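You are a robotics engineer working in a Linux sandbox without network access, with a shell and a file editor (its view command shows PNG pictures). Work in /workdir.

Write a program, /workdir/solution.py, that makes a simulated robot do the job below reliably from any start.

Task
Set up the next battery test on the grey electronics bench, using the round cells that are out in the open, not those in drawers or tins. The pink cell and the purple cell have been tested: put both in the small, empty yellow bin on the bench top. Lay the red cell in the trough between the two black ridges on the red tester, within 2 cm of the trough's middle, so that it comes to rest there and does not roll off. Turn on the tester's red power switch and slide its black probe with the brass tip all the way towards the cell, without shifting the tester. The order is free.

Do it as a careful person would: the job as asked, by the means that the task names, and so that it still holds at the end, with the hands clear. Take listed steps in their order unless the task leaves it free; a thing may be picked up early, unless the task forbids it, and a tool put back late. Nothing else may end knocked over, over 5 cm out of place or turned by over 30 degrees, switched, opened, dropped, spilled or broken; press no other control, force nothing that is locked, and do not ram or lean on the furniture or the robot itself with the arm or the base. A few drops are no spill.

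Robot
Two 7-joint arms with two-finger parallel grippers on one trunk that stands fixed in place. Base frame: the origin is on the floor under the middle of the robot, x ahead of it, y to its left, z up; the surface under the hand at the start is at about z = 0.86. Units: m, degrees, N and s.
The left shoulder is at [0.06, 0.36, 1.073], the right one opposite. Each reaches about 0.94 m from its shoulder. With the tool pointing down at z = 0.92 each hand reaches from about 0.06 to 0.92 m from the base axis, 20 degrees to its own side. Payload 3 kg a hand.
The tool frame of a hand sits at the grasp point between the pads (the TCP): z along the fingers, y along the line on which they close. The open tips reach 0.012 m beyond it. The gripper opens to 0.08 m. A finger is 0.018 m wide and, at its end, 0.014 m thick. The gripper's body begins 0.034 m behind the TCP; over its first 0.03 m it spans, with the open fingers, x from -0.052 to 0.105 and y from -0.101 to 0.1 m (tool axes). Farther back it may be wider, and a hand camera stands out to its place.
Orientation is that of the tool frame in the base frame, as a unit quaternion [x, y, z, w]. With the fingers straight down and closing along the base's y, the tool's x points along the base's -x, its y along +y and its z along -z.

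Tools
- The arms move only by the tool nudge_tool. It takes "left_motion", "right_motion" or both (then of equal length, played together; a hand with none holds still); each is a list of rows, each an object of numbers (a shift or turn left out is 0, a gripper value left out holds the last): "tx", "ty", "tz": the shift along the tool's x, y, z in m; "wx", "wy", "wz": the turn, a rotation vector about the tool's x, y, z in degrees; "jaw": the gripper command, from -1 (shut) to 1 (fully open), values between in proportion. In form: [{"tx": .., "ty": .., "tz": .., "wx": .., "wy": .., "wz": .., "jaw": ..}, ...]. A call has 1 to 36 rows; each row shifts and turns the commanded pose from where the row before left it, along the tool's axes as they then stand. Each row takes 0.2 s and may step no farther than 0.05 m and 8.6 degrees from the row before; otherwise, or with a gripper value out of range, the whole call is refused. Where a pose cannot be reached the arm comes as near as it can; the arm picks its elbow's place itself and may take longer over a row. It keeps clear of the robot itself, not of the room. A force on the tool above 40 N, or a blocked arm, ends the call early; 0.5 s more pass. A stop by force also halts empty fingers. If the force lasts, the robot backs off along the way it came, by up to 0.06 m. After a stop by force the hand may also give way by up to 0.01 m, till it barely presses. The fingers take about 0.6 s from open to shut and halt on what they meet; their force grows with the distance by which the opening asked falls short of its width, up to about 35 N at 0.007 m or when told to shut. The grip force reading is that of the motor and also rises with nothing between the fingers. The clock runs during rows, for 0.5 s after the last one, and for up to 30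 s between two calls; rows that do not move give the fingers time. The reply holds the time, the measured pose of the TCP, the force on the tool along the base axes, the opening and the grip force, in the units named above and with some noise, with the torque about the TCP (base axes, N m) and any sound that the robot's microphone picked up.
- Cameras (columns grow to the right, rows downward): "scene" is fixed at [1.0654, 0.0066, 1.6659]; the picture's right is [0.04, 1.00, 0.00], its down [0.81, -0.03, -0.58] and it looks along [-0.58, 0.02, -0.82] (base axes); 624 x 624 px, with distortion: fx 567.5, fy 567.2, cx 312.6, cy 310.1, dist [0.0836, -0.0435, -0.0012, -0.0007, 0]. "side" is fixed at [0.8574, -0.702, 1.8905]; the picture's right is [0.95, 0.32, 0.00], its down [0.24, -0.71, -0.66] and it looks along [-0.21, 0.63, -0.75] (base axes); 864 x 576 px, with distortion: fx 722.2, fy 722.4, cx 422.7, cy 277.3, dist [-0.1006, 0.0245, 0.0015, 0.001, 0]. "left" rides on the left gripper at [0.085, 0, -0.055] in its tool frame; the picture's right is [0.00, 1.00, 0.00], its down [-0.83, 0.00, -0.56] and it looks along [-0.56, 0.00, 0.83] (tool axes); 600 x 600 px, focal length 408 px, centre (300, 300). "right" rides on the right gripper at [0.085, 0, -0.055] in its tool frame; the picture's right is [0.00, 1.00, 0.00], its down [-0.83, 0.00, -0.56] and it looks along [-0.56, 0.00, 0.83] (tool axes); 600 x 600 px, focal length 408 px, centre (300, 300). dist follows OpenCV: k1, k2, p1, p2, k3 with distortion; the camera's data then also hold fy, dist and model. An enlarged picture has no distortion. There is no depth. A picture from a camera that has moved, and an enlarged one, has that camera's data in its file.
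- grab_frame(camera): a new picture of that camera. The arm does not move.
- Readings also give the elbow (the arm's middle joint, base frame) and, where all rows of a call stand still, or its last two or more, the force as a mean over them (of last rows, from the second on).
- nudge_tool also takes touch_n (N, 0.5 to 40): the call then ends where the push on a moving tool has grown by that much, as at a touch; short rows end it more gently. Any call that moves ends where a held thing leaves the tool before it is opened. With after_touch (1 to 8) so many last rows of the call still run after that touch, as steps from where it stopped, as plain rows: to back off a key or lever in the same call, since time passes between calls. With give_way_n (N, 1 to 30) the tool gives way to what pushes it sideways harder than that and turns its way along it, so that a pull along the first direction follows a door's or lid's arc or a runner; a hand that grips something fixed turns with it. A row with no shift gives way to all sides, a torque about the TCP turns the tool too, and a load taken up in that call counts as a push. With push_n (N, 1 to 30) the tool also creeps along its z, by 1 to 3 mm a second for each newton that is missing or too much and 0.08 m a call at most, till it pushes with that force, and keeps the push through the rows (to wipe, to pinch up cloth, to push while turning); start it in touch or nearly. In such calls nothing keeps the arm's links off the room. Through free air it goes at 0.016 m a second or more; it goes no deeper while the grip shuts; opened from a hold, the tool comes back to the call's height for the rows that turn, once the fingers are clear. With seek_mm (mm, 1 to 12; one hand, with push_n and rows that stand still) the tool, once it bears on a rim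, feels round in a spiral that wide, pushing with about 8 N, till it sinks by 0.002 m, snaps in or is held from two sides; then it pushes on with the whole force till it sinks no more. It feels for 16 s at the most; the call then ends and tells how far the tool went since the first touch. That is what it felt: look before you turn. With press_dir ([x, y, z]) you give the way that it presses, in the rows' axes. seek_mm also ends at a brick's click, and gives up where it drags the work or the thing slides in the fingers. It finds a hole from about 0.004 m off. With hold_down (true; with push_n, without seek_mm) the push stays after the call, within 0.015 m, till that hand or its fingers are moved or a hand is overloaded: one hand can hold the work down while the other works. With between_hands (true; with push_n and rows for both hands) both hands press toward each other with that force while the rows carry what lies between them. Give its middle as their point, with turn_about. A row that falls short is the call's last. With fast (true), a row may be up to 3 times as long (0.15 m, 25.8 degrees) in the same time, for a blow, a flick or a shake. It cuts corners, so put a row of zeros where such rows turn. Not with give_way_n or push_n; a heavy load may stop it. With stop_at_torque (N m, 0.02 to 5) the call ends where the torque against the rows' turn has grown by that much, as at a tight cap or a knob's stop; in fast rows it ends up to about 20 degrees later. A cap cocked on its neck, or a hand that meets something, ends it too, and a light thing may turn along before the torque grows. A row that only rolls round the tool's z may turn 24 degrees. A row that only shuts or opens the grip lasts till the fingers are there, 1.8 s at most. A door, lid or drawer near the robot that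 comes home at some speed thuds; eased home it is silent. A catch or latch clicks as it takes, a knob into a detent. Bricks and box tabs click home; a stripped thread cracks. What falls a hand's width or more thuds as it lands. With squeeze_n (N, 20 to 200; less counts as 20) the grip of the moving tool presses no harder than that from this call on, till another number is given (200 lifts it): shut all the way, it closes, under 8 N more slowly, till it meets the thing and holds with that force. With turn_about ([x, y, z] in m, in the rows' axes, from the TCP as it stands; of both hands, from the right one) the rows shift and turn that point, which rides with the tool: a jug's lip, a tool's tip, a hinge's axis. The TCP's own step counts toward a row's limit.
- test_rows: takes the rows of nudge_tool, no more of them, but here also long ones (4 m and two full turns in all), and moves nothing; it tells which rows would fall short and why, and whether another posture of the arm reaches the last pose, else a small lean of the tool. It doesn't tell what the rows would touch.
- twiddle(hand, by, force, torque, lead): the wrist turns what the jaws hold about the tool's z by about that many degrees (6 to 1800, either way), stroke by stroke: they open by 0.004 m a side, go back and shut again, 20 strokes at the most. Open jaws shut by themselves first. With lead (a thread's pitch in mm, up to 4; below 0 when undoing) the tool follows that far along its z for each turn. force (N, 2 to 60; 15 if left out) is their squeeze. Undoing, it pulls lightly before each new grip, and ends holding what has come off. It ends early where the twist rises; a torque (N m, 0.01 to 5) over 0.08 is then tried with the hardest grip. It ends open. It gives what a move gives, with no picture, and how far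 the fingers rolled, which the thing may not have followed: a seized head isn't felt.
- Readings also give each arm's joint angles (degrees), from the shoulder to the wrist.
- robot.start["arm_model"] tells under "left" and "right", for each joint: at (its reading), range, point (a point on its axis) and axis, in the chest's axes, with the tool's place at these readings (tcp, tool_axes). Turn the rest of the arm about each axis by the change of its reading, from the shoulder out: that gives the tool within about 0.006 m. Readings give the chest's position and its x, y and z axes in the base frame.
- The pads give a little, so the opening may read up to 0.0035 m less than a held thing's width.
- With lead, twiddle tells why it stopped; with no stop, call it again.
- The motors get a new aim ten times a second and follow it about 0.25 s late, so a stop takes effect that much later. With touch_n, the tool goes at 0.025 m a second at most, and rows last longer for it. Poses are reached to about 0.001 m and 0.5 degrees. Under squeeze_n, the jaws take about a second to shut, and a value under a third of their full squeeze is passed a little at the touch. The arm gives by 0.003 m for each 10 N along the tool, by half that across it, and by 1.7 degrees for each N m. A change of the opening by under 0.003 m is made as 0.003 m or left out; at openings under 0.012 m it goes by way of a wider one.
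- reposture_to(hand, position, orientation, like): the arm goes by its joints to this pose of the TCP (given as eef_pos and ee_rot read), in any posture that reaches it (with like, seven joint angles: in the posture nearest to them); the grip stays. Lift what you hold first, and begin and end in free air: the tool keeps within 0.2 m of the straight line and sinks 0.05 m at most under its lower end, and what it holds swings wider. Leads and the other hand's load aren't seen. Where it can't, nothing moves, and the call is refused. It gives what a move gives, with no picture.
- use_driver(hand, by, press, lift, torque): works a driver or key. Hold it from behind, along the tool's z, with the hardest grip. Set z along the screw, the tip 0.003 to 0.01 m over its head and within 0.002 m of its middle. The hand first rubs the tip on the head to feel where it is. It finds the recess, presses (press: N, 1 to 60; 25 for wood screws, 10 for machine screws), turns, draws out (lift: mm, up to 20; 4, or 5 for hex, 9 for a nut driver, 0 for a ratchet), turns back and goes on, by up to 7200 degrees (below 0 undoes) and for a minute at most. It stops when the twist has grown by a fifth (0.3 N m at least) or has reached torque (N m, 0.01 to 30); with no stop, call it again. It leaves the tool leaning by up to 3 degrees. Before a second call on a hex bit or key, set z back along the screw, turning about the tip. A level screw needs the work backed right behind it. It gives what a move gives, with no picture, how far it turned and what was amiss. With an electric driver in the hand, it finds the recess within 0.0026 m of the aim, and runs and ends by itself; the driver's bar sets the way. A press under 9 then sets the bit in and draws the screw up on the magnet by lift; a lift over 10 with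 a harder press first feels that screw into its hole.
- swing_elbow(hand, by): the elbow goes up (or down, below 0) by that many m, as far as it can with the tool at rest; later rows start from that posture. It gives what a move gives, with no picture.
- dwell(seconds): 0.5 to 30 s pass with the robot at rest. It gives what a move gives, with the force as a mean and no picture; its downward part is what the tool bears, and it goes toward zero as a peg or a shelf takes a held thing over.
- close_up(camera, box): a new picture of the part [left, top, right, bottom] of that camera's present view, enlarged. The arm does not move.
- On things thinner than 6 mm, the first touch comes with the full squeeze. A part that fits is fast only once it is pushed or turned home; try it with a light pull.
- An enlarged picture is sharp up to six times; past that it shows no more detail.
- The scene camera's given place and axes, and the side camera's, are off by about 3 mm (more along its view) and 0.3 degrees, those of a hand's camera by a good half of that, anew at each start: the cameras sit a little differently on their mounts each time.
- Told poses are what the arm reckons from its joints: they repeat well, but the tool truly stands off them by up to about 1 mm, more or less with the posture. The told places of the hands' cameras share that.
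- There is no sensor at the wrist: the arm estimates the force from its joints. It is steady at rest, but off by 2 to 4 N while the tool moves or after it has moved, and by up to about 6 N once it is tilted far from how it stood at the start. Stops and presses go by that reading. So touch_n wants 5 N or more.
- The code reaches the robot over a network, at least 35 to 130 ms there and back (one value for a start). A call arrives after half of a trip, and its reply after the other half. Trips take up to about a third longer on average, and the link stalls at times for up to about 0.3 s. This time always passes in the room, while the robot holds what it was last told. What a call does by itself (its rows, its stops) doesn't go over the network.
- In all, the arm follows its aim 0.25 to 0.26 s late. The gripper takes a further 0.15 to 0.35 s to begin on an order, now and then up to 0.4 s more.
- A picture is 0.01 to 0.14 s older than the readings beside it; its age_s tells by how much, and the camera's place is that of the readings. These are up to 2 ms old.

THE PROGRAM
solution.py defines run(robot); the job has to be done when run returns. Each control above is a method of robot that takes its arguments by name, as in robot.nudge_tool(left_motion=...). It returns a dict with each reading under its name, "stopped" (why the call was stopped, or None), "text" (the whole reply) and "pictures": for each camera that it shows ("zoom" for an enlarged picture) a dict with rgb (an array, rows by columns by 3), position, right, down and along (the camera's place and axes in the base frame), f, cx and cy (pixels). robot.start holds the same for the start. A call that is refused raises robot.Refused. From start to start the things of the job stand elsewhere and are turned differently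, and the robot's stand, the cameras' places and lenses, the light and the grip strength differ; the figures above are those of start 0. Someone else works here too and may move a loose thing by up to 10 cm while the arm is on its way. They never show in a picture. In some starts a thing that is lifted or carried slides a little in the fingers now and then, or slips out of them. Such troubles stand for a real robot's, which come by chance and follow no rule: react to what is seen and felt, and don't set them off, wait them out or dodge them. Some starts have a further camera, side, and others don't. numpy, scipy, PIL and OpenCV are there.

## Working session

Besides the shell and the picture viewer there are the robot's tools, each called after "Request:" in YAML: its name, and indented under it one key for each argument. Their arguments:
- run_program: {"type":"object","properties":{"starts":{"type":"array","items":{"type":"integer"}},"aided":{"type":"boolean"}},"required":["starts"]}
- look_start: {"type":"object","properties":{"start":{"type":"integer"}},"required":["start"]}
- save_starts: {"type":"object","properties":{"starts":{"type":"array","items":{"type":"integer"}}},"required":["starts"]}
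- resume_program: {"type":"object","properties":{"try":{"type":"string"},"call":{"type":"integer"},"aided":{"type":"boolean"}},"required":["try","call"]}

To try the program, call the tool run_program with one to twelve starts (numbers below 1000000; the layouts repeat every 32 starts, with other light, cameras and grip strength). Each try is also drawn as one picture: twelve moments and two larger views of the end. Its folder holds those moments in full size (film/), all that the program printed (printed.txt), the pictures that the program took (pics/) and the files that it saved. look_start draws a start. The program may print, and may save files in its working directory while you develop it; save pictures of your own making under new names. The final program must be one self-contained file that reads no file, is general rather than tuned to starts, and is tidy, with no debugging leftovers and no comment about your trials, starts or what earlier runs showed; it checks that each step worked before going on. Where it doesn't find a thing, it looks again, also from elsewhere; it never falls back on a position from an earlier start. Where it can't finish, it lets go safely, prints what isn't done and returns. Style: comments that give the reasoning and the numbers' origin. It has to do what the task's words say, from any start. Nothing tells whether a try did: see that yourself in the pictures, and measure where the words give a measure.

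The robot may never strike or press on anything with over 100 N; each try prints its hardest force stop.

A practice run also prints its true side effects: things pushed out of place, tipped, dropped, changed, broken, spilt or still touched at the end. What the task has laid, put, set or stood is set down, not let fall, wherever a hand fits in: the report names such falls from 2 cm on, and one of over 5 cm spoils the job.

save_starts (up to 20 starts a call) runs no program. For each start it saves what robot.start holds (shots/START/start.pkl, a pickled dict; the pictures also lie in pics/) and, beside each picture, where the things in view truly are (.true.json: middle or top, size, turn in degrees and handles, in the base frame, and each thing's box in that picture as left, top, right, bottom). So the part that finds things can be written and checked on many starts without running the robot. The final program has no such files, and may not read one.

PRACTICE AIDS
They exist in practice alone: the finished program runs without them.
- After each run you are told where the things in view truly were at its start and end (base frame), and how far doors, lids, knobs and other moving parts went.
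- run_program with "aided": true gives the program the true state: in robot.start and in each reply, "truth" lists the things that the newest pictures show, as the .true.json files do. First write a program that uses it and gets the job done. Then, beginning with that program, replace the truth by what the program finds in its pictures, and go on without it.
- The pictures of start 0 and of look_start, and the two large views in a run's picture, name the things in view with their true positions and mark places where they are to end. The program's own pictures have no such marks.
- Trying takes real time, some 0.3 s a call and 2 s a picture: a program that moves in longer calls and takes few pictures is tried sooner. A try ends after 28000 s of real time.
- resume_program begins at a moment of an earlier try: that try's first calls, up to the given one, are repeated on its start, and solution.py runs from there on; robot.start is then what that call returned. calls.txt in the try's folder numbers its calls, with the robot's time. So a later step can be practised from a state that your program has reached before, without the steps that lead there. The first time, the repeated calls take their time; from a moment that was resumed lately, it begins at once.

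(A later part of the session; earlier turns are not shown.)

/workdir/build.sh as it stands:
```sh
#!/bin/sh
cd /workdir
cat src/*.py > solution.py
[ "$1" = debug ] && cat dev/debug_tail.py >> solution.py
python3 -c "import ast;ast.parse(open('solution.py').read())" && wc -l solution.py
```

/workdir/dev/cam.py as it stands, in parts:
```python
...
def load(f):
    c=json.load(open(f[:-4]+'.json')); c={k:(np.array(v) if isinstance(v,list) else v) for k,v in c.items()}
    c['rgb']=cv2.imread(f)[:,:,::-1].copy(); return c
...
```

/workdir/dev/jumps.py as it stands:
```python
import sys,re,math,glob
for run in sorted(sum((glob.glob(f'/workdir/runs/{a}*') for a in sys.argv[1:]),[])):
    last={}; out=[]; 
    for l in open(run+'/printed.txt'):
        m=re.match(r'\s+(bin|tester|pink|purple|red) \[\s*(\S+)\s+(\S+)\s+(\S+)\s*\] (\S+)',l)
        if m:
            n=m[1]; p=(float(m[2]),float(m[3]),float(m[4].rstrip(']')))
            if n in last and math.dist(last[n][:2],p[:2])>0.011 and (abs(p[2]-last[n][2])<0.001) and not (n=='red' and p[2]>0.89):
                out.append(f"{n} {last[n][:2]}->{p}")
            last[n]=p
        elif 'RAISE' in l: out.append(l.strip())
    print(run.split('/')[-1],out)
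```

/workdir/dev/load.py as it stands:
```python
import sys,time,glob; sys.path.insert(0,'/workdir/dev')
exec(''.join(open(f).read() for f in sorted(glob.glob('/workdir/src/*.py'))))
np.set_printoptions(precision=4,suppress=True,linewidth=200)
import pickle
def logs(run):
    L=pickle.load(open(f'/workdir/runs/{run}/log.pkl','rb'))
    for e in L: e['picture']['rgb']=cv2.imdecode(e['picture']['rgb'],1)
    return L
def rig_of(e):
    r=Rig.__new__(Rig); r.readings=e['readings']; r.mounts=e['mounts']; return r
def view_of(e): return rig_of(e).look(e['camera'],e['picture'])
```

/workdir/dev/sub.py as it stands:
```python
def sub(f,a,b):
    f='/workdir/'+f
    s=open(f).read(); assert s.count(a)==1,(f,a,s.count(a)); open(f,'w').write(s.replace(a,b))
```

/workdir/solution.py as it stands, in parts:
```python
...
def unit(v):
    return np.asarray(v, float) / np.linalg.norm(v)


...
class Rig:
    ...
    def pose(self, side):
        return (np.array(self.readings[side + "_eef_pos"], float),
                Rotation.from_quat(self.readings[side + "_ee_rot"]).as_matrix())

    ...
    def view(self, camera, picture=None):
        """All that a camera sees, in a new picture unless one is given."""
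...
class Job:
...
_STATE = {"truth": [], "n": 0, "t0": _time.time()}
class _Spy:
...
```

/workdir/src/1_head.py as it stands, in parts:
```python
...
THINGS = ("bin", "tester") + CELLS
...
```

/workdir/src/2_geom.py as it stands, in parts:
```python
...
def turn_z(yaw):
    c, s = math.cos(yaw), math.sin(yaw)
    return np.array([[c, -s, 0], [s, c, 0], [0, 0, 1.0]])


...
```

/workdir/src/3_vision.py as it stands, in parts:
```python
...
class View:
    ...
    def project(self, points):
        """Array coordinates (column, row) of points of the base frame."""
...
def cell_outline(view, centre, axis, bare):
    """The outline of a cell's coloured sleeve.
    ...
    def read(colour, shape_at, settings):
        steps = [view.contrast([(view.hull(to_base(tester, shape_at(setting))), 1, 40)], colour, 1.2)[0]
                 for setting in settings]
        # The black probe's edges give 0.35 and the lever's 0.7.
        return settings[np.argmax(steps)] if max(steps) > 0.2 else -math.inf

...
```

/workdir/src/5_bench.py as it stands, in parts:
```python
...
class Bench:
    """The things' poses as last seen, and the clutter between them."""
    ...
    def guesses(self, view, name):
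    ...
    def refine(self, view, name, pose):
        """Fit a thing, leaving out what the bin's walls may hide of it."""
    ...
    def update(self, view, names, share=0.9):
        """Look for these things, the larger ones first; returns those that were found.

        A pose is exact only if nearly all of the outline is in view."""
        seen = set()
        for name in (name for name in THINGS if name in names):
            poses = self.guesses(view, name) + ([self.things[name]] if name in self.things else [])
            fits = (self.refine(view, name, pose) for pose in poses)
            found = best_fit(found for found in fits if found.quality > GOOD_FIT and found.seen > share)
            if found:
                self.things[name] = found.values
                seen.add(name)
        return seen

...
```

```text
truly, at the start (base frame, m): lithium cell middle [0.684, 0.209, 0.871], turned -124.0 degrees; bin top [0.559, -0.038, 0.864], turned -59.0 degrees; lithium cell middle [0.56, 0.2, 0.869], turned 180.0 degrees; lithium cell middle [0.563, 0.109, 0.869], turned -90.0 degrees; tester trough top [0.835, 0.023, 0.89], turned -90.0 degrees; cell tester power switch middle [0.773, -0.035, 0.903], turned to -0.0 degrees (shut 0.0, open 50.0); cell tester probe middle [0.835, -0.042, 0.908], slid to 0.0 (shut 0.0, open 0.02); panel jack middle [0.61, 0.35, 0.87], turned -90.0 degrees; panel lead middle [0.693, 0.216, 0.863]; lithium cell middle [0.52, 0.45, 0.869], turned 180.0 degrees; parts bin middle [0.559, -0.038, 0.89], turned -59.0 degrees; breadboard middle [0.532, -0.185, 0.864], turned -83.0 degrees; bench power supply power switch middle [0.787, 0.445, 0.917], turned to -0.0 degrees (shut 0.0, open 50.0); screwdriver middle [0.632, -0.239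, 0.871], turned -103.0 degrees; lithium cell middle [0.52, 0.53, 0.869], turned 180.0 degrees; memory chip middle [0.514, -0.284, 0.864], turned -102.0 degrees
truly, at the end (base frame, m): lithium cell middle [0.584, -0.021, 0.873], turned -58.0 degrees; bin top [0.559, -0.038, 0.864], turned -59.0 degrees; lithium cell middle [0.534, -0.052, 0.873], turned 121.0 degrees; lithium cell middle [0.837, 0.029, 0.899], turned -90.0 degrees; tester trough top [0.835, 0.023, 0.89], turned -90.0 degrees; cell tester power switch middle [0.783, -0.035, 0.903], turned to 50.0 degrees (shut 0.0, open 50.0); cell tester probe middle [0.835, -0.023, 0.908], slid to 0.019 (shut 0.0, open 0.02); potentiometer middle [0.513, -0.429, 0.871], turned -78.0 degrees; capacitor middle [0.511, -0.49, 0.875], turned -80.0 degrees; lithium cell middle [0.52, 0.45, 0.869], turned 180.0 degrees; memory chip middle [0.513, -0.367, 0.864], turned -80.0 degrees; lithium cell middle [0.52, 0.53, 0.869], turned 180.0 degrees; servo middle [0.602, -0.374, 0.874], turned -86.0 degrees; memory chip middle [0.514, -0.284, 0.864], turned -102.0 degrees; control knob middle [0.611, -0.432, 0.868], turned -77.0 degrees; panel jack middle [0.61, 0.35, 0.87], turned -90.0 degrees
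truly, parts that move: cell tester power switch turns from 0 (shut) to 50 (open) degrees: -0 at the start, -0 to 50 on the way, 50 at the end; cell tester probe slides from 0 (shut) to 20 (open) mm: 0 at the start, 0 to 19.1 on the way, 19 at the end; bench power supply power switch turns from 0 (shut) to 50 (open) degrees: -0 at the start, -0 to -0 on the way, -0 at the end; pack charger start button slides from 0 (shut) to 3 (open) mm: -0 at the start, -0 to -0 on the way, -0 at the end; pack charger power switch turns from 0 (shut) to 50 (open) degrees: -0 at the start, -0 to -0 on the way, -0 at the end; pack charger current dial turns from 0 (shut) to 180 (open) degrees: 0 at the start, 0 to 0 on the way, 0 at the end
                                                                                                                                                                                                                                                                                                                                                                                                                                                                                                                                                                                                                                                                                                                                                                                                                                                                                                                                                                                                                                                                                                                                                                                                                                                                                                                                                                                                                                                                                                                                                                                                                                                                                                                                  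                                                                                                                                                                                                                                                                                                                                                                                                                                                                                                                                                                                                                                                                                                                                                                                                                                                calls 80 real 266

start 77777: the program ran to its end; ended at 171 s after 85 calls; force stops 0; side effects: none; picture: runs/012_start77777/film.png
truly, at the start (base frame, m): lithium cell middle [0.695, 0.048, 0.869], turned 116.0 degrees; bin top [0.643, -0.066, 0.864], turned -104.0 degrees; lithium cell middle [0.559, 0.124, 0.869], turned 36.0 degrees; lithium cell middle [0.576, 0.051, 0.869], turned -90.0 degrees; tester trough top [0.835, -0.027, 0.89], turned -90.0 degrees; cell tester power switch middle [0.773, -0.085, 0.903], turned to -0.0 degrees (shut 0.0, open 50.0); cell tester probe middle [0.835, -0.091, 0.908], slid to 0.0 (shut 0.0, open 0.02); panel jack middle [0.61, 0.3, 0.87], turned -90.0 degrees; lithium cell middle [0.52, 0.4, 0.869], turned -180.0 degrees; bench power supply power switch middle [0.787, 0.395, 0.917], turned to -0.0 degrees (shut 0.0, open 50.0); screwdriver middle [0.632, -0.289, 0.871], turned -103.0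 degrees; panel lead middle [0.693, 0.166, 0.863]; breadboard middle [0.532, -0.235, 0.864], turned -83.0 degrees; lithium cell middle [0.52, 0.48, 0.869], turned -180.0 degrees; memory chip middle [0.514, -0.333, 0.864], turned -102.0 degrees; servo middle [0.603, -0.424, 0.874], turned -86.0 degrees
truly, at the end (base frame, m): lithium cell middle [0.612, -0.056, 0.873], turned 75.0 degrees; bin top [0.643, -0.066, 0.864], turned -104.0 degrees; lithium cell middle [0.67, -0.07, 0.873], turned 77.0 degrees; lithium cell middle [0.833, -0.02, 0.899], turned -90.0 degrees; tester trough top [0.835, -0.027, 0.89], turned -90.0 degrees; cell tester power switch middle [0.783, -0.085, 0.903], turned to 50.0 degrees (shut 0.0, open 50.0); cell tester probe middle [0.835, -0.072, 0.908], slid to 0.019 (shut 0.0, open 0.02); lithium cell middle [0.52, 0.4, 0.869], turned -180.0 degrees; memory chip middle [0.514, -0.417, 0.864], turned -80.0 degrees; lithium cell middle [0.52, 0.48, 0.869], turned -180.0 degrees; potentiometer middle [0.513, -0.479, 0.871], turned -78.0 degrees; memory chip middle [0.514, -0.333, 0.864], turned -102.0 degrees; capacitor middle [0.512, -0.54, 0.875], turned -80.0 degrees; servo middle [0.603, -0.424, 0.874], turned -86.0 degrees; control knob middle [0.611, -0.482, 0.868], turned -77.0 degrees; panel jack middle [0.61, 0.3, 0.87], turned -90.0 degrees
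truly, parts that move: cell tester power switch turns from 0 (shut) to 50 (open) degrees: -0 at the start, -0 to 50 on the way, 50 at the end; cell tester probe slides from 0 (shut) to 20 (open) mm: 0 at the start, 0 to 19.1 on the way, 19 at the end; bench power supply power switch turns from 0 (shut) to 50 (open) degrees: -0 at the start, -0 to -0 on the way, -0 at the end; pack charger start button slides from 0 (shut) to 3 (open) mm: -0 at the start, -0 to -0 on the way, -0 at the end; pack charger power switch turns from 0 (shut) to 50 (open) degrees: -0 at the start, -0 to -0 on the way, -0 at the end; pack charger current dial turns from 0 (shut) to 180 (open) degrees: 0 at the start, 0 to 0 on the way, 0 at the end
                                                                                                                                                                                                                                                                                                                                                                                                                                                                                                                                                                                                                                                                                                                                                                                                                                                                                                                                                                                                                                                                                                                                                                                                                                                                                                                                                                                                                                                                                                                                                                                                                                                                                                                                  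                                                                                                                                                                                                                                                                                                                                                                                                                                                                                                                                                                                                                                                                                                                                                                                                                                                calls 85 real 278
```

```bash
cd /workdir && python3 dev/jumps.py 012; grep -h "in hand" runs/012*/printed.txt | awk '{print}' | head -40; grep -h -E "confirm" runs/012*/printed.txt | awk '{print $2,$3,$4}' | sort | awk '{print $1,$2}' | uniq -c | head -12; grep -h -E "CONTROLS|set up|Not done" runs/012*/printed.txt | paste - - -
```

```text
012_start106 ['red (0.5762, 0.0565)->(0.5696, 0.0475, 0.869)']
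012_start139 []
012_start270 []
012_start35 []
012_start38 ['bin (0.5721, -0.0713)->(0.5805, -0.0626, 0.86)']
012_start5007 []
012_start70 []
012_start77777 ['red (0.5766, 0.0522)->(0.9142, -0.6352, 0.869)', 'red (0.9142, -0.6352)->(0.5752, 0.0519, 0.869)']
     in hand [0.5 0.  5.6] lean -0.8 true [] was [ 0. -0.  5.] 0.0 
     in hand [-0.1  0.   6.1] lean -1.0 true [] was [ 0. -0.  5.] 0.0 
     in hand [0.6 0.  6.6] lean 0.3 true [] was [ 0. -0.  5.] 0.0 
     in hand [0.6 0.  4.5] lean -0.3 true [] was [-0. -0.  5.] 0.0 
     in hand [-7.4  0.   5.9] lean -0.8 true [] was [-8. -0.  5.] 0.0 
     in hand [0.4 0.  4.5] lean -8.5 true [] was [ 0.  -0.   5.3] -8.0 
     in hand [0.1 0.  5.2] lean -0.7 true [] was [ 0.  -0.   5.5] 0.0 
     in hand [0.4 0.  5.8] lean -0.2 true [] was [ 0. -0.  5.] 0.0 
     in hand [2.6 0.  5.9] lean -0.5 true [] was [ 0. -0.  5.] 0.0 
     in hand [0.7 0.  8.3] lean -0.0 true [] was [ 0.  -0.   8.5] 0.0 
     in hand [0.3 0.  5.1] lean -0.6 true [] was [ 0. -0.  5.] 0.0 
     in hand [1.3 0.  6.2] lean -6.1 true [] was [ 0.  -0.   5.3] -8.0 
     in hand [-1.3  0.   8.4] lean -0.5 true [] was [ 0.  -0.   8.5] 0.0 
     in hand [-1.7  0.   9.5] lean 0.3 true [] was [-0.  -0.   8.5] 0.0 
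     in hand [0.7 0.  4.2] lean -7.9 true [] was [ 0.  -0.   5.3] -8.0 
     in hand [-10.1   0.    3. ] lean 2.4 true [] was [-16.   0.   5.] 0.0 
     in hand [3.2 0.  5.7] lean -0.7 true [] was [-0.  -0.   5.5] 0.0 
     in hand [0.1 0.  6.7] lean -15.6 true [] was [ 0.2 -0.   5.8] -15.0 
     in hand [-0.2  0.   7.6] lean -0.7 true [] was [ 0.  -0.   8.5] 0.0 
     in hand [-2.4  0.   8.9] lean -0.0 true [] was [ 0.  -0.   8.5] 0.0 
     in hand [0.6 0.  4. ] lean -8.0 true [] was [0.  0.  5.3] -8.0 
     in hand [-14.8   0.    9.3] lean -15.1 true [] was [-15.2   0.    9.9] -15.0 
     in hand [7.7 0.  5.5] lean 1.5 true [] was [ 8.  -0.   5.3] 0.0 
     in hand [1.7 0.  5.4] lean -1.0 true [] was [ 0. -0.  5.] 0.0 
      1 bin q0.71
      3 bin q0.72
      2 bin q0.73
      1 bin q0.74
      1 bin q0.75
      1 bin q0.77
      1 bin q0.80
      1 bin q0.81
      1 bin q0.85
      1 bin q0.86
      1 bin q0.87
      2 bin q0.88
     CONTROLS -24 deg 0.25 mm	     CONTROLS 24 deg 19.25 mm	The test is set up.
     CONTROLS -22 deg 0.75 mm	     CONTROLS 24 deg 19.25 mm	The test is set up.
     CONTROLS -24 deg 0.50 mm	     CONTROLS 25 deg 19.25 mm	The test is set up.
     CONTROLS -24 deg 0.25 mm	     CONTROLS 24 deg 18.75 mm	The test is set up.
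     CONTROLS -24 deg 0.00 mm	     CONTROLS 24 deg 18.50 mm	The test is set up.
     CONTROLS -24 deg -0.50 mm	     CONTROLS 23 deg 19.00 mm	The test is set up.
     CONTROLS -25 deg -0.25 mm	     CONTROLS 25 deg 19.00 mm	The test is set up.
     CONTROLS -23 deg 0.25 mm	     CONTROLS 25 deg 19.00 mm	The test is set up.
```

```bash
cd /workdir && grep -n -E "^\s+red |picture|LOWER" runs/012_start77777/printed.txt | cut -c1-150 | head -40
```

```text
5:     red [0.5703 0.0527 0.869 ] 89 q0.90 s1.00 
8:  #3 picture left look/look_down/get_bearings/attempt real 16s
10:  #5 picture left look/look_down/survey/attempt real 20s
15:     red [0.5766 0.0522 0.869 ] 90 q0.89 s1.00 
17:  #7 picture left look/approach/pick/move_cell real 31s
19:     red [ 0.9142 -0.6352  0.869 ] 104 q0.72 s1.00 
21:  LOWER left [0.688  0.0632 0.8746] z [ 0.11 -0.23 -0.97] x [-0.43  0.87 -0.26] op 0.036 grip [-15.244    0.       9.9278] lean -15 w 0.018 posture
26:  #13 picture left look/approach/place/move_cell real 51s
30:  LOWER left [ 0.6202 -0.044   0.8906] z [-0.03 -0.14 -0.99] x [ 0.24  0.96 -0.14] op 0.027 grip [-14.848    0.       9.2644] lean -15 w 0.018 post
37:  #21 picture right look/look_down/survey/attempt real 77s
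41:  #23 picture right look/look_down/survey/attempt real 83s
44:     red [0.5752 0.0519 0.869 ] 90 q0.89 s1.00 
46:  #25 picture right look/approach/pick/move_cell real 91s
48:     red [0.577  0.0527 0.869 ] 89 q0.92 s0.93 
50:  LOWER right [0.5646 0.1276 0.8743] z [-0.  0. -1.] x [-0.81 -0.58  0.  ] op 0.036 grip [ 8.     -0.      5.2778] lean 0 w 0.018 posture [0.614 8.
55:  #31 picture right look/approach/place/move_cell real 108s
59:  LOWER right [ 0.6722 -0.0643  0.888 ] z [-0.01 -0.02 -1.  ] x [-0.23 -0.97  0.03] op 0.027 grip [7.6752 0.     5.5445] lean 1 w 0.018 posture [  
65:  #38 picture right look/look_down/survey/attempt real 129s
70:     red [0.576  0.0523 0.869 ] 90 q0.90 s1.00 
72:  #40 picture right look/approach/pick/move_cell real 136s
73:     red [0.576  0.0533 0.869 ] 90 q0.87 s0.93 
75:  LOWER right [0.576  0.0533 0.874 ] z [-0.  0. -1.] x [-0. -1.  0.] op 0.036 grip [ 0. -0.  5.] lean 0 w 0.018 posture [  0.573 -51.069]
80:  #46 picture right look/approach/place/move_cell real 156s
84:  LOWER right [ 0.835  -0.0251  0.9132] z [ 0.21  0.14 -0.97] x [ 0.01 -0.99 -0.14] op 0.027 grip [1.74   0.     5.4412] lean -1 w 0.018 posture [ 
91:  #54 picture right look/look_down/survey/attempt real 175s
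96:     red [ 0.8327 -0.0234  0.899 ] 90 q0.84 s1.00 
98:  #56 picture right look/look_down/inspect_tester/work_controls real 181s
100:     red [ 0.8327 -0.0246  0.899 ] 90 q0.83 s1.00 
104:  #59 picture right look/work_controls/attempt/work real 193s
106:  LOWER left [ 0.8219 -0.0044  0.9192] z [ 0.42 -0.47 -0.78] x [ 0.22  0.88 -0.41] op 0.030 None posture [  0.655 -81.134]
109:  #62 picture right look/work_controls/attempt/work real 200s
112:  LOWER right [ 0.7451 -0.0892  0.9163] z [-0.    0.34 -0.94] x [ 0.   -0.94 -0.34] op 0.000 None posture [  0.627 -73.909]
120:  LOWER right [ 0.8346 -0.1155  0.9193] z [ 0.19  0.34 -0.92] x [ 0.08 -0.94 -0.33] op 0.000 None posture [  0.67  -80.627]
131:  #81 picture right look/look_down/inspect_tester/work_controls real 262s
133:     red [ 0.8328 -0.019   0.899 ] 90 q0.85 s1.00 
136:  #83 picture right look/look_down/survey/attempt real 268s
141:     red [ 0.8327 -0.0187  0.899 ] 90 q0.87 s1.00 
```

```bash
cd /workdir && cat > dev/t_fp.py <<'EOF'
exec(open('/workdir/dev/load.py').read())
e=[e for e in logs('012_start77777') if e['n']==7][0]
v=view_of(e); im=e['picture']['rgb'].copy()
b=Bench(0.86,e['things']); print(b.update(v,THINGS)); c=b.things['red']; print(c)
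px=v.project(c[:3]); print(px, np.linalg.norm(c[:3]-v.origin))
o=cell_outline(v,c[:3],turn_z(c[3])[:,0],False)[0][0]
cv2.polylines(im,[(o*16).astype(np.int32)],True,(0,255,0),1,cv2.LINE_AA,4)
x,y=px.astype(int); x=np.clip(x,60,540); y=np.clip(y,60,540)
z=cv2.resize(im[y-60:y+60,x-60:x+60],(600,600),interpolation=cv2.INTER_NEAREST)
cv2.imwrite('/tmp/a.png',np.hstack([im,z])[:,:,::-1])
EOF
python3 dev/t_fp.py
```

```text
{'red', 'pink'}
[ 0.9142 -0.6352  0.869   1.8208]
[230.3714 557.7871] 0.8393904493955692
```

View /tmp/a.png

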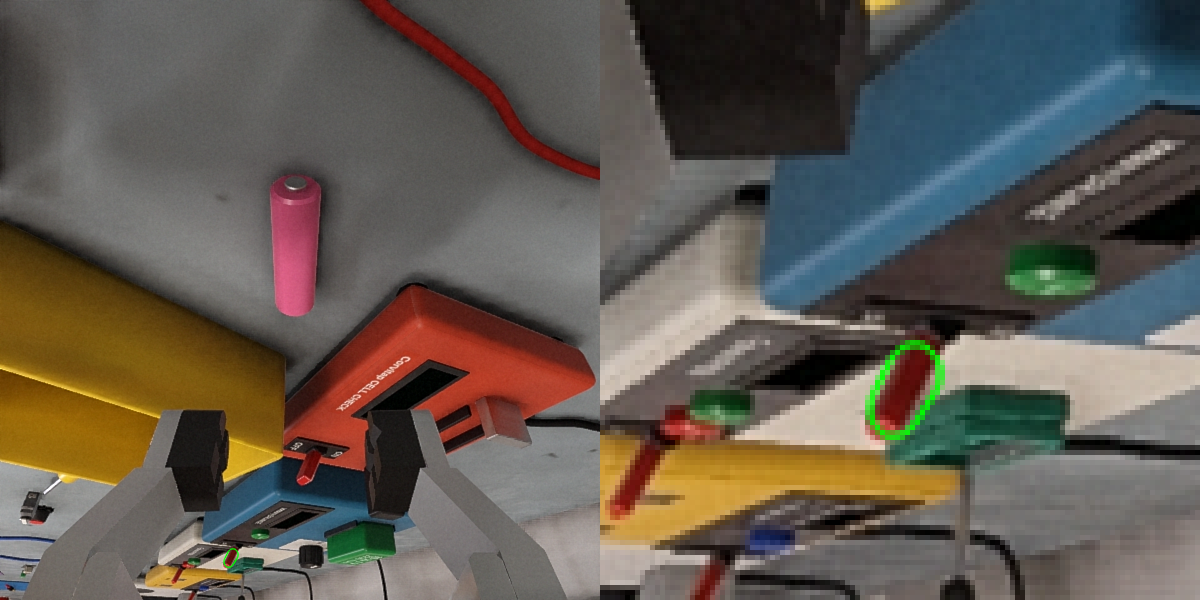

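```bash
cd /workdir && python3 - <<'EOF'
exec(open('dev/sub.py').read())
sub('src/5_bench.py','''        A pose is exact only if nearly all of the outline is in view."""
        seen = set()
        for name in (name for name in THINGS if name in names):
            poses = self.guesses(view, name) + ([self.things[name]] if name in self.things else [])
            fits = (self.refine(view, name, pose) for pose in poses)
''','''        A pose is exact only if nearly all of the outline is in view. Seen at under 30
        degrees, a small raised part such as a red lever could pass for a cell far behind it."""
        seen = set()
        for name in (name for name in THINGS if name in names):
            poses = self.guesses(view, name) + ([self.things[name]] if name in self.things else [])
            fits = (self.refine(view, name, pose) for pose in poses if unit(view.origin - pose[:3])[2] > 0.5)
''')
EOF
cat > dev/fault_tail.py <<'EOF'


# ======================================================================= faults
_rng = np.random.default_rng(int(_time.time()))
_DONE = set()
_MODE = "@MODE@"


def _offset(job, name, tag):
    if ("off", tag) in _DONE or "off" not in _MODE:
        return
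    _DONE.add(("off", tag))
    a, d = _rng.uniform(0, 2 * math.pi), _rng.uniform(0.02, 0.09)
    job.bench.things[name] = job.bench.things[name] + (d * math.cos(a), d * math.sin(a), 0, _rng.uniform(-0.2, 0.2))
    print(f"  FAULT {name} believed {d * 1000:.0f} mm off ({tag})")


_pick0, _place0, _work0 = Job.pick, Job.place, Job.work_controls
def _pick(self, name):
    if name in self.bench.things:
        _offset(self, name, name)
    return _pick0(self, name)
def _place(self, goal):
    if goal != "bench":
        _offset(self, goal, goal + self.held)
    return _place0(self, goal)
def work_controls(self):
    _offset(self, "tester", "controls")
    return _work0(self)
Job.pick, Job.place, Job.work_controls = _pick, _place, work_controls

_nudge0 = _Spy.nudge_tool
def _nudge(self, **k):
    job = _STATE["job"]
    key = "left_motion" if "left_motion" in k else "right_motion"
    rows = k[key]
    if "drop" in _MODE and job.held and ("drop", job.held) not in _DONE and "touch_n" not in k:
        first = ("rise", job.held) not in _DONE
        _DONE.add(("rise", job.held))
        if (first and _rng.random() < 0.35) or (not first and len(rows) > 4):
            _DONE.add(("drop", job.held))
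            i = 0 if first else int(_rng.integers(0, len(rows) - 4))
            rows = [dict(r) for r in rows[:i + 4]]
            rows[i]["jaw"] = -0.2
            print(f"  FAULT {job.held} let fall at row {i} of {len(k[key])}", "rising" * first)
            _nudge0(self, **{**k, key: rows})
            r = dict(_nudge0(self, **{key: [{"jaw": -1}]}))
            r["stopped"] = "the thing has left the tool"
            return r
    return _nudge0(self, **k)
_Spy.nudge_tool = _nudge
EOF
./build.sh debug && sed 's/@MODE@/off/' dev/fault_tail.py >> solution.py
```

```text
1377 solution.py
```

Request:
run_program:
  starts: [2,7,17]
  aided: true

```text
start 2: the program ran to its end; ended at 218 s after 110 calls; force stops 0; side effects: none; picture: runs/013_start2/film.png
truly, at the start (base frame, m): lithium cell middle [0.701, 0.116, 0.869], turned 1.0 degrees; bin top [0.623, -0.089, 0.864], turned 1.0 degrees; lithium cell middle [0.558, 0.133, 0.869], turned 147.0 degrees; lithium cell middle [0.56, 0.05, 0.869], turned -90.0 degrees; tester trough top [0.835, -0.027, 0.89], turned -90.0 degrees; cell tester power switch middle [0.773, -0.085, 0.903], turned to -0.0 degrees (shut 0.0, open 50.0); cell tester probe middle [0.835, -0.091, 0.908], slid to 0.0 (shut 0.0, open 0.02); panel jack middle [0.61, 0.3, 0.87], turned -90.0 degrees; breadboard middle [0.532, -0.235, 0.864], turned -83.0 degrees; memory chip middle [0.514, -0.333, 0.864], turned -102.0 degrees; panel lead middle [0.693, 0.166, 0.863]; screwdriver middle [0.632, -0.289, 0.871], turned -103.0 degrees; memory chip middle [0.514, -0.417, 0.864], turned -80.0 degrees; lithium cell middle [0.52, 0.4, 0.869], turned -180.0 degrees; servo middle [0.603, -0.424, 0.874], turned -86.0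 degrees; bench power supply power switch middle [0.787, 0.395, 0.917], turned to -0.0 degrees (shut 0.0, open 50.0)
truly, at the end (base frame, m): lithium cell middle [0.624, -0.113, 0.873], turned -179.0 degrees; bin top [0.623, -0.089, 0.864], turned 1.0 degrees; lithium cell middle [0.621, -0.061, 0.873], turned 1.0 degrees; lithium cell middle [0.835, -0.02, 0.899], turned -90.0 degrees; tester trough top [0.835, -0.027, 0.89], turned -90.0 degrees; cell tester power switch middle [0.783, -0.085, 0.903], turned to 50.0 degrees (shut 0.0, open 50.0); cell tester probe middle [0.835, -0.072, 0.908], slid to 0.019 (shut 0.0, open 0.02); lithium cell middle [0.52, 0.4, 0.869], turned -180.0 degrees; memory chip middle [0.514, -0.417, 0.864], turned -80.0 degrees; lithium cell middle [0.52, 0.48, 0.869], turned -180.0 degrees; potentiometer middle [0.513, -0.479, 0.871], turned -78.0 degrees; memory chip middle [0.514, -0.333, 0.864], turned -102.0 degrees; capacitor middle [0.512, -0.54, 0.875], turned -80.0 degrees; servo middle [0.603, -0.424, 0.874], turned -86.0 degrees; control knob middle [0.611, -0.482, 0.868], turned -77.0 degrees; panel jack middle [0.61, 0.3, 0.87], turned -90.0 degrees
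truly, parts that move: cell tester power switch turns from 0 (shut) to 50 (open) degrees: -0 at the start, -0 to 50 on the way, 50 at the end; cell tester probe slides from 0 (shut) to 20 (open) mm: 0 at the start, 0 to 19.1 on the way, 19 at the end; bench power supply power switch turns from 0 (shut) to 50 (open) degrees: -0 at the start, -0 to -0 on the way, -0 at the end; pack charger start button slides from 0 (shut) to 3 (open) mm: -0 at the start, -0 to -0 on the way, -0 at the end; pack charger power switch turns from 0 (shut) to 50 (open) degrees: -0 at the start, -0 to -0 on the way, -0 at the end; pack charger current dial turns from 0 (shut) to 180 (open) degrees: 0 at the start, 0 to 0 on the way, 0 at the end
                                                                                                                                                                                                                                                                                                                                                                                                                                                                                                                                                                                                                                                                                                                                                                                                                                                                                                                                                                                                                                                                                                                                                                                                                                                                                                                                                                                                                                                                                                                                                                                                                                                                                                                                  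                                                                                                                                                                                                                                                                                                                                                                                                                                                                                                                                                                                                                                                                                                                                                                                                                                               calls 110 real 365

start 7: the program ran to its end; ended at 101 s after 51 calls; force stops 0; side effects: none; picture: runs/013_start7/film.png
truly, at the start (base frame, m): lithium cell middle [0.717, 0.071, 0.869], turned 150.0 degrees; bin top [0.621, -0.097, 0.864], turned 70.0 degrees; lithium cell middle [0.571, 0.162, 0.869], turned -20.0 degrees; lithium cell middle [0.56, 0.05, 0.869], turned -90.0 degrees; tester trough top [0.835, -0.027, 0.89], turned -90.0 degrees; cell tester power switch middle [0.773, -0.085, 0.903], turned to -0.0 degrees (shut 0.0, open 50.0); cell tester probe middle [0.835, -0.092, 0.908], slid to 0.0 (shut 0.0, open 0.02); panel jack middle [0.61, 0.3, 0.87], turned -90.0 degrees; panel lead middle [0.693, 0.166, 0.863]; lithium cell middle [0.52, 0.4, 0.869], turned 180.0 degrees; screwdriver middle [0.632, -0.289, 0.871], turned -103.0 degrees; pack charger power switch middle [0.815, -0.345, 0.914], turned to -0.0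 degrees (shut 0.0, open 50.0); pack charger start button middle [0.82, -0.278, 0.904], slid to -0.0 (shut 0.0, open 0.003); breadboard middle [0.532, -0.235, 0.864], turned -83.0 degrees; parts bin middle [0.621, -0.097, 0.89], turned 70.0 degrees; servo middle [0.602, -0.424, 0.874], turned -86.0 degrees
truly, at the end (base frame, m): lithium cell middle [0.717, 0.071, 0.869], turned 150.0 degrees; bin top [0.621, -0.097, 0.864], turned 70.0 degrees; lithium cell middle [0.571, 0.162, 0.869], turned -20.0 degrees; lithium cell middle [0.611, 0.039, 0.869], turned -90.0 degrees; tester trough top [0.835, -0.027, 0.89], turned -90.0 degrees; cell tester power switch middle [0.773, -0.085, 0.903], turned to -0.0 degrees (shut 0.0, open 50.0); cell tester probe middle [0.835, -0.092, 0.908], slid to 0.0 (shut 0.0, open 0.02); lithium cell middle [0.52, 0.4, 0.869], turned 180.0 degrees; memory chip middle [0.513, -0.417, 0.864], turned -80.0 degrees; lithium cell middle [0.52, 0.48, 0.869], turned 180.0 degrees; potentiometer middle [0.513, -0.479, 0.871], turned -78.0 degrees; memory chip middle [0.514, -0.334, 0.864], turned -102.0 degrees; capacitor middle [0.511, -0.54, 0.875], turned -80.0 degrees; servo middle [0.602, -0.424, 0.874], turned -86.0 degrees; control knob middle [0.611, -0.482, 0.868], turned -77.0 degrees; panel jack middle [0.61, 0.3, 0.87], turned -90.0 degrees
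truly, parts that move: cell tester power switch turns from 0 (shut) to 50 (open) degrees: -0 at the start, -0 to -0 on the way, -0 at the end; cell tester probe slides from 0 (shut) to 20 (open) mm: 0 at the start, 0 to 0 on the way, 0 at the end; pack charger power switch turns from 0 (shut) to 50 (open) degrees: -0 at the start, -0 to -0 on the way, -0 at the end; pack charger start button slides from 0 (shut) to 3 (open) mm: -0 at the start, -0 to -0 on the way, -0 at the end; bench power supply power switch turns from 0 (shut) to 50 (open) degrees: -0 at the start, -0 to -0 on the way, -0 at the end; bench power supply voltage dial turns from 0 (shut) to 240 (open) degrees: 0 at the start, 0 to 0 on the way, 0 at the end
                                                                                                                                                                                                                                                                                                                                                                                                                                                                                                                                                                                                                                                                                                                                                                                                                                                                                                                                                                                                                                                                                                                                                                                                                                                                                                                                                                                                                                                                                                                                                                                                                                                                                                                                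                                                                                                                                                                                                                                                                                                                                                                                                                                                                                                                                                                                                                                                                                                                                                                                                                                                  calls 51 real 171

start 17: the program ran to its end; ended at 195 s after 101 calls; force stops 0; side effects: none; picture: runs/013_start17/film.png
truly, at the start (base frame, m): lithium cell middle [0.695, 0.048, 0.869], turned 116.0 degrees; bin top [0.643, -0.066, 0.864], turned -104.0 degrees; lithium cell middle [0.559, 0.124, 0.869], turned 36.0 degrees; lithium cell middle [0.576, 0.051, 0.869], turned -90.0 degrees; tester trough top [0.835, -0.027, 0.89], turned -90.0 degrees; cell tester power switch middle [0.773, -0.085, 0.903], turned to -0.0 degrees (shut 0.0, open 50.0); cell tester probe middle [0.835, -0.092, 0.908], slid to 0.0 (shut 0.0, open 0.02); breadboard middle [0.532, -0.235, 0.864], turned -83.0 degrees; screwdriver middle [0.632, -0.289, 0.871], turned -103.0 degrees; memory chip middle [0.514, -0.334, 0.864], turned -102.0 degrees; parts bin middle [0.643, -0.066, 0.89], turned -104.0 degrees; panel jack middle [0.61, 0.3,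 0.87], turned -90.0 degrees; panel lead middle [0.693, 0.166, 0.863]; memory chip middle [0.513, -0.417, 0.864], turned -80.0 degrees; lithium cell middle [0.52, 0.4, 0.869], turned 180.0 degrees; servo middle [0.602, -0.424, 0.874], turned -86.0 degrees
truly, at the end (base frame, m): lithium cell middle [0.688, 0.16, 0.869], turned 179.0 degrees; bin top [0.643, -0.066, 0.864], turned -104.0 degrees; lithium cell middle [0.559, 0.124, 0.869], turned 36.0 degrees; lithium cell middle [0.833, -0.021, 0.899], turned -90.0 degrees; tester trough top [0.835, -0.027, 0.89], turned -90.0 degrees; cell tester power switch middle [0.783, -0.085, 0.903], turned to 50.0 degrees (shut 0.0, open 50.0); cell tester probe middle [0.835, -0.073, 0.908], slid to 0.019 (shut 0.0, open 0.02); lithium cell middle [0.52, 0.4, 0.869], turned 180.0 degrees; memory chip middle [0.513, -0.417, 0.864], turned -80.0 degrees; potentiometer middle [0.513, -0.479, 0.871], turned -78.0 degrees; memory chip middle [0.514, -0.334, 0.864], turned -102.0 degrees; capacitor middle [0.511, -0.54, 0.875], turned -80.0 degrees; servo middle [0.602, -0.424, 0.874], turned -86.0 degrees; control knob middle [0.611, -0.482, 0.868], turned -77.0 degrees; panel jack middle [0.61, 0.3, 0.87], turned -90.0 degrees; breadboard middle [0.532, -0.235, 0.864], turned -83.0 degrees
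truly, parts that move: cell tester power switch turns from 0 (shut) to 50 (open) degrees: -0 at the start, -0 to 50 on the way, 50 at the end; cell tester probe slides from 0 (shut) to 20 (open) mm: 0 at the start, 0 to 19.1 on the way, 19 at the end; pack charger start button slides from 0 (shut) to 3 (open) mm: -0 at the start, -0 to -0 on the way, -0 at the end; pack charger power switch turns from 0 (shut) to 50 (open) degrees: -0 at the start, -0 to -0 on the way, -0 at the end; pack charger current dial turns from 0 (shut) to 180 (open) degrees: 0 at the start, 0 to 0 on the way, 0 at the end; bench power supply power switch turns from 0 (shut) to 50 (open) degrees: -0 at the start, -0 to -0 on the way, -0 at the end
                                                                                                                                                                                                                                                                                                                                                                                                                                                                                                                                                                                                                                                                                                                                                                                                                                                                                                                                                                                                                                                                                                                                                                                                                                                                                                                                                                                                                                                                                                                                                                                                                                                                                                                                  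                                                                                                                                                                                                                                                                                                                                                                                                                                                                                                                                                                                                                                                                                                                                                                                                                                               calls 101 real 328
```

```bash
cd /workdir && grep -v -E "^\s+#[0-9]+ t|^\s+(bin|tester|pink|purple|red) \[|picture" runs/013_start7/printed.txt | cut -c1-130 | head -30; echo ------; grep -v -E "^\s+#[0-9]+ t|^\s+(bin|tester|pink|purple|red) \[|picture" runs/013_start17/printed.txt | cut -c1-130 | head -40
```

```text
  FAULT pink believed 70 mm off (pink)
  RAISE the hand doesn't fit in
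move cell pink: the hand doesn't fit in
  FAULT purple believed 56 mm off (purple)
     confirm purple q0.00 s1.00 d [ 8.6 12.6] err [-13.7  55.2   0. ] 0.8d
  RAISE the purple cell isn't where it was
move cell purple: the purple cell isn't where it was
  FAULT red believed 38 mm off (red)
  LOWER right [0.5601 0.0514 0.874 ] z [-0. -0. -1.] x [ 0. -1.  0.] op 0.036 grip [ 0. -0.  5.] lean 0 w 0.018 posture [  0.56  -
  FAULT tester believed 32 mm off (testerred)
     in hand [1.2 0.  4.3] lean -1.0 true [1.5 0.5 5.2] was [ 0. -0.  5.] 0.0 
     confirm tester q0.09 s0.67 d [4.9 8.7] err [-21.4  22.1] -10.9d
  RAISE the tester isn't where it was
move cell red: the tester isn't where it was
     in hand [-1.6  0.   7.9] lean 1.1 true [ 0.6 -0.5  7.7] was [1.2 0.  4.3] -1.0 
     in hand [-2.8  0.   9.8] lean 1.6 true [-1.  -0.3  9.4] was [-1.6  0.   7.9] 1.1 
  RAISE the right hand didn't get where it was sent: out of reach
survey: the right hand didn't get where it was sent: out of reach
     in hand [-2.8  0.   9.7] lean 1.7 true [-1.  -0.2  8.7] was [-2.8  0.   9.8] 1.6 
     in hand [-2.9  0.   9.7] lean 1.6 true [-0.5 -0.2  9.2] was [-2.8  0.   9.7] 1.7 
  RAISE the right hand didn't get where it was sent: out of reach
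survey: the right hand didn't get where it was sent: out of reach
     in hand [-2.8  0.   9.8] lean 1.5 true [-0.8 -0.1  8.6] was [-2.9  0.   9.7] 1.6 
     in hand [-3.   0.   9.8] lean 1.5 true [-0.4 -0.1  9. ] was [-2.8  0.   9.8] 1.5 
  RAISE the right hand didn't get where it was sent: out of reach
survey: the right hand didn't get where it was sent: out of reach
     in hand [-2.1  0.  11.8] lean 0.4 true [-0.1 -0.4 12. ] was [-3.   0.   9.8] 1.5 
  LOWER right [0.61   0.038  0.8823] z [-0.   -0.01 -1.  ] x [-0.   -1.    0.01] op 0.027 grip [-2.0568  0.     11.7695] lean 0 w 
Not done: pink cell, purple cell, red cell, switch, probe
                                                                                                                                  
------
  FAULT pink believed 49 mm off (pink)
  RAISE the hand doesn't fit in
move cell pink: the hand doesn't fit in
  FAULT purple believed 70 mm off (purple)
     confirm purple q0.00 s1.00 d [-2.5 -4.2] err [70.3  7.2  0. ] -6.2d
  RAISE the purple cell isn't where it was
move cell purple: the purple cell isn't where it was
  FAULT red believed 39 mm off (red)
  LOWER left [0.5767 0.0559 0.8746] z [ 0.   -0.26 -0.97] x [-0.01  0.97 -0.26] op 0.036 grip [0.2108 0.     5.7867] lean -15 w 0.
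  FAULT tester believed 51 mm off (testerred)
     in hand [-1.2  0.   7.4] lean -15.4 true [-1.9 -0.5  7.7] was [0.2 0.  5.8] -15.0 
     confirm tester q0.09 s0.66 d [19.   6.9] err [-18.9  46.3] 1.5d
  RAISE the tester isn't where it was
move cell red: the tester isn't where it was
     in hand [-0.9  0.   7.9] lean -15.3 true [-2.3 -0.2  7.5] was [-1.2  0.   7.4] -15.4 
     in hand [-1.   0.   9.1] lean -16.5 true [-2.9 -0.4  8.9] was [-0.9  0.   7.9] -15.3 
     confirm tester q0.79 s0.49 d [-0.8  0.6] err [ 1.7 -0.3] 0.1d
  LOWER left [ 0.8344 -0.0228  0.915 ] z [ 0.27 -0.39 -0.88] x [ 0.08  0.92 -0.39] op 0.027 grip [-1.0486  0.      9.051 ] lean -1
  FAULT tester believed 46 mm off (controls)
     CONTROLS -21 deg 0.00 mm
     confirm tester q0.79 s0.85 d [-0.1  1.3] err [0.6 0.1] -0.2d
  LOWER left [ 0.8225 -0.0046  0.9192] z [ 0.41 -0.47 -0.78] x [ 0.22  0.88 -0.41] op 0.030 None posture [  0.656 -81.696]
     confirm tester q0.72 s0.76 d [-0.3  1.3] err [0.6 0.1] -0.2d
  LOWER right [ 0.745  -0.0888  0.9163] z [ 0.    0.34 -0.94] x [-0.   -0.94 -0.34] op 0.000 None posture [  0.627 -73.461]
  LOWER right [ 0.8343 -0.1157  0.9193] z [ 0.2   0.34 -0.92] x [ 0.07 -0.94 -0.33] op 0.000 None posture [  0.669 -80.19 ]
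     CONTROLS 23 deg 19.25 mm
  LOWER right [0.6877 0.0643 0.8744] z [ 0.08 -0.16 -0.98] x [ 0.44 -0.88  0.17] op 0.036 grip [15.6813 -0.      8.2073] lean 10 w
  FAULT bin believed 49 mm off (binpink)
     in hand [18.7  0.   7. ] lean 8.9 true [16.8 -0.1  7.6] was [15.7 -0.   8.2] 10.0 
     confirm bin q0.48 s0.48 d [28.8 -0.4] err [-50.3   6.3] -10.8d
  RAISE the bin isn't where it was
move cell pink: the bin isn't where it was
     in hand [18.5  0.   7.3] lean 8.9 true [17.9  0.1  7.8] was [18.7  0.   7. ] 8.9 
     in hand [18.6  0.   7.2] lean 9.3 true [17.1 -0.6  8.2] was [18.5  0.   7.3] 8.9 
  RAISE the right hand didn't get where it was sent: out of reach
survey: the right hand didn't get where it was sent: out of reach
     in hand [18.3  0.   7.2] lean 9.2 true [17.8  0.4  7.8] was [18.6  0.   7.2] 9.3 
     in hand [18.6  0.   7.3] lean 9.2 true [17.6 -0.   7.4] was [18.3  0.   7.2] 9.2 
  RAISE the right hand didn't get where it was sent: out of reach
survey: the right hand didn't get where it was sent: out of reach
```

```bash
cd /workdir && grep -n -A16 "RAISE the tester isn't" runs/013_start7/printed.txt | cut -c1-150 | head -19; echo; grep -n -A15 "RAISE the bin isn't" runs/013_start17/printed.txt | cut -c1-150 | head -18
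```

```text
59:  RAISE the tester isn't where it was
60-move cell red: the tester isn't where it was
61-  #25 t60 r 12r  at [0.5302 0.1178 1.1668] e [0.4 0.2 1.3] 0.1d F[0.0, 0.0, -0.7] op 0.0174 j7 -85.7 
62-  #26 picture right look/look_down/survey/attempt real 90s
63-     in hand [-1.6  0.   7.9] lean 1.1 true [ 0.6 -0.5  7.7] was [1.2 0.  4.3] -1.0 
64-     bin [ 0.6211 -0.0978  0.86  ] 251 q0.88 s1.00 err [ 0.1 -0.8] 0.5d
65-     pink [0.7183 0.0712 0.869 ] 150 q0.90 s1.00 err [1.3 0.2 0. ] 0.3d
66-  #27 t63 r 5r  at [0.64   0.0779 1.1668] e [0.  0.1 0.5] 0.1d F[-0.6, -0.2, 0.3] op 0.0172 j7 -95.4 
67-  #28 picture right look/look_down/survey/attempt real 98s
68-     in hand [-2.8  0.   9.8] lean 1.6 true [-1.  -0.3  9.4] was [-1.6  0.   7.9] 1.1 
69-     tester [ 0.8103 -0.0306  0.86  ] -0 q0.86 s1.00 err [ 0.3 -0.6] -0.3d
70-  #29 t66 r 9r  at [0.4204 0.2479 1.1668] e [ 91.9 -70.9   0.5] 0.1d F[-1.5, -1.2, -0.9] op 0.0172 j7 -83.9 
71-  #30 t67 r 5r  at [0.4204 0.2479 1.1668] e [ 91.3 -70.4   0.6] 0.1d F[-1.4, -1.1, -1.3] op 0.0172 j7 -83.8 
72-  RAISE the right hand didn't get where it was sent: out of reach
73-survey: the right hand didn't get where it was sent: out of reach
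74-  #31 t68 r 3r  at [0.541  0.1179 1.1668] e [ 0.4 -0.1 -0. ] 0.1d F[-1.5, 1.1, 0.2] op 0.017 j7 -86.4 
75-  #32 picture right look/look_down/survey/attempt real 108s

148:  RAISE the bin isn't where it was
149-move cell pink: the bin isn't where it was
150-  #75 t150 r 13r  at [0.5449 0.118  1.1668] e [-0.5 -0.3  0.7] 0.3d F[0.8, 0.0, -1.0] op 0.0173 j7 -89.2 
151-  #76 picture right look/look_down/survey/attempt real 248s
152-     in hand [18.5  0.   7.3] lean 8.9 true [17.9  0.1  7.8] was [18.7  0.   7. ] 8.9 
153-     bin [ 0.6421 -0.0661  0.86  ] 256 q0.85 s1.00 err [-0.9 -0.1] -0.0d
154-  #77 t153 r 5r  at [0.6601 0.0558 1.1668] e [-0.6 -0.8  0.4] 0.3d F[1.4, -0.5, -1.3] op 0.0173 j7 -100.4 
155-  #78 picture right look/look_down/survey/attempt real 255s
156-     in hand [18.6  0.   7.2] lean 9.3 true [17.1 -0.6  8.2] was [18.5  0.   7.3] 8.9 
157-     tester [ 0.8094 -0.0295  0.86  ] 0 q0.85 s0.94 err [-0.6  0.5] 0.0d
158-     red [ 0.8314 -0.0196  0.899 ] 90 q0.87 s1.00 err [-1.6  1.4  0. ] -0.4d
159-  #79 t157 r 10r  at [0.4076 0.21   1.1668] e [ 42.9 -27.6   1.6] 0.3d F[0.9, -0.4, -0.5] op 0.0173 j7 -81.3 
160-  #80 t158 r 3r  at [0.4076 0.21   1.1668] e [ 42.7 -26.7   1.6] 0.3d F[1.2, -0.9, -0.6] op 0.0173 j7 -81.3 
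161-  RAISE the right hand didn't get where it was sent: out of reach
162-survey: the right hand didn't get where it was sent: out of reach
163-  #81 t159 r 5r  at [0.5452 0.1149 1.1668] e [-0.6 -0.1 -0.3] 0.5d F[1.9, -1.2, -1.0] op 0.0173 j7 -89.6 
```

```bash
cd /workdir && python3 -c "
import cv2,numpy as np,glob
a=cv2.imread('start0/pics/000_scene.png'); b=cv2.imread('start0/pics/000_side.png')
f=sorted(glob.glob('runs/012_start35/film/*'));print(f[-3:])
b=cv2.resize(b,(936,624)); cv2.imwrite('/tmp/a.png',np.hstack([a,b]))"
```

```text
['runs/012_start35/film/09_139s.png', 'runs/012_start35/film/10_168s.png', 'runs/012_start35/film/11_185s.png']
```

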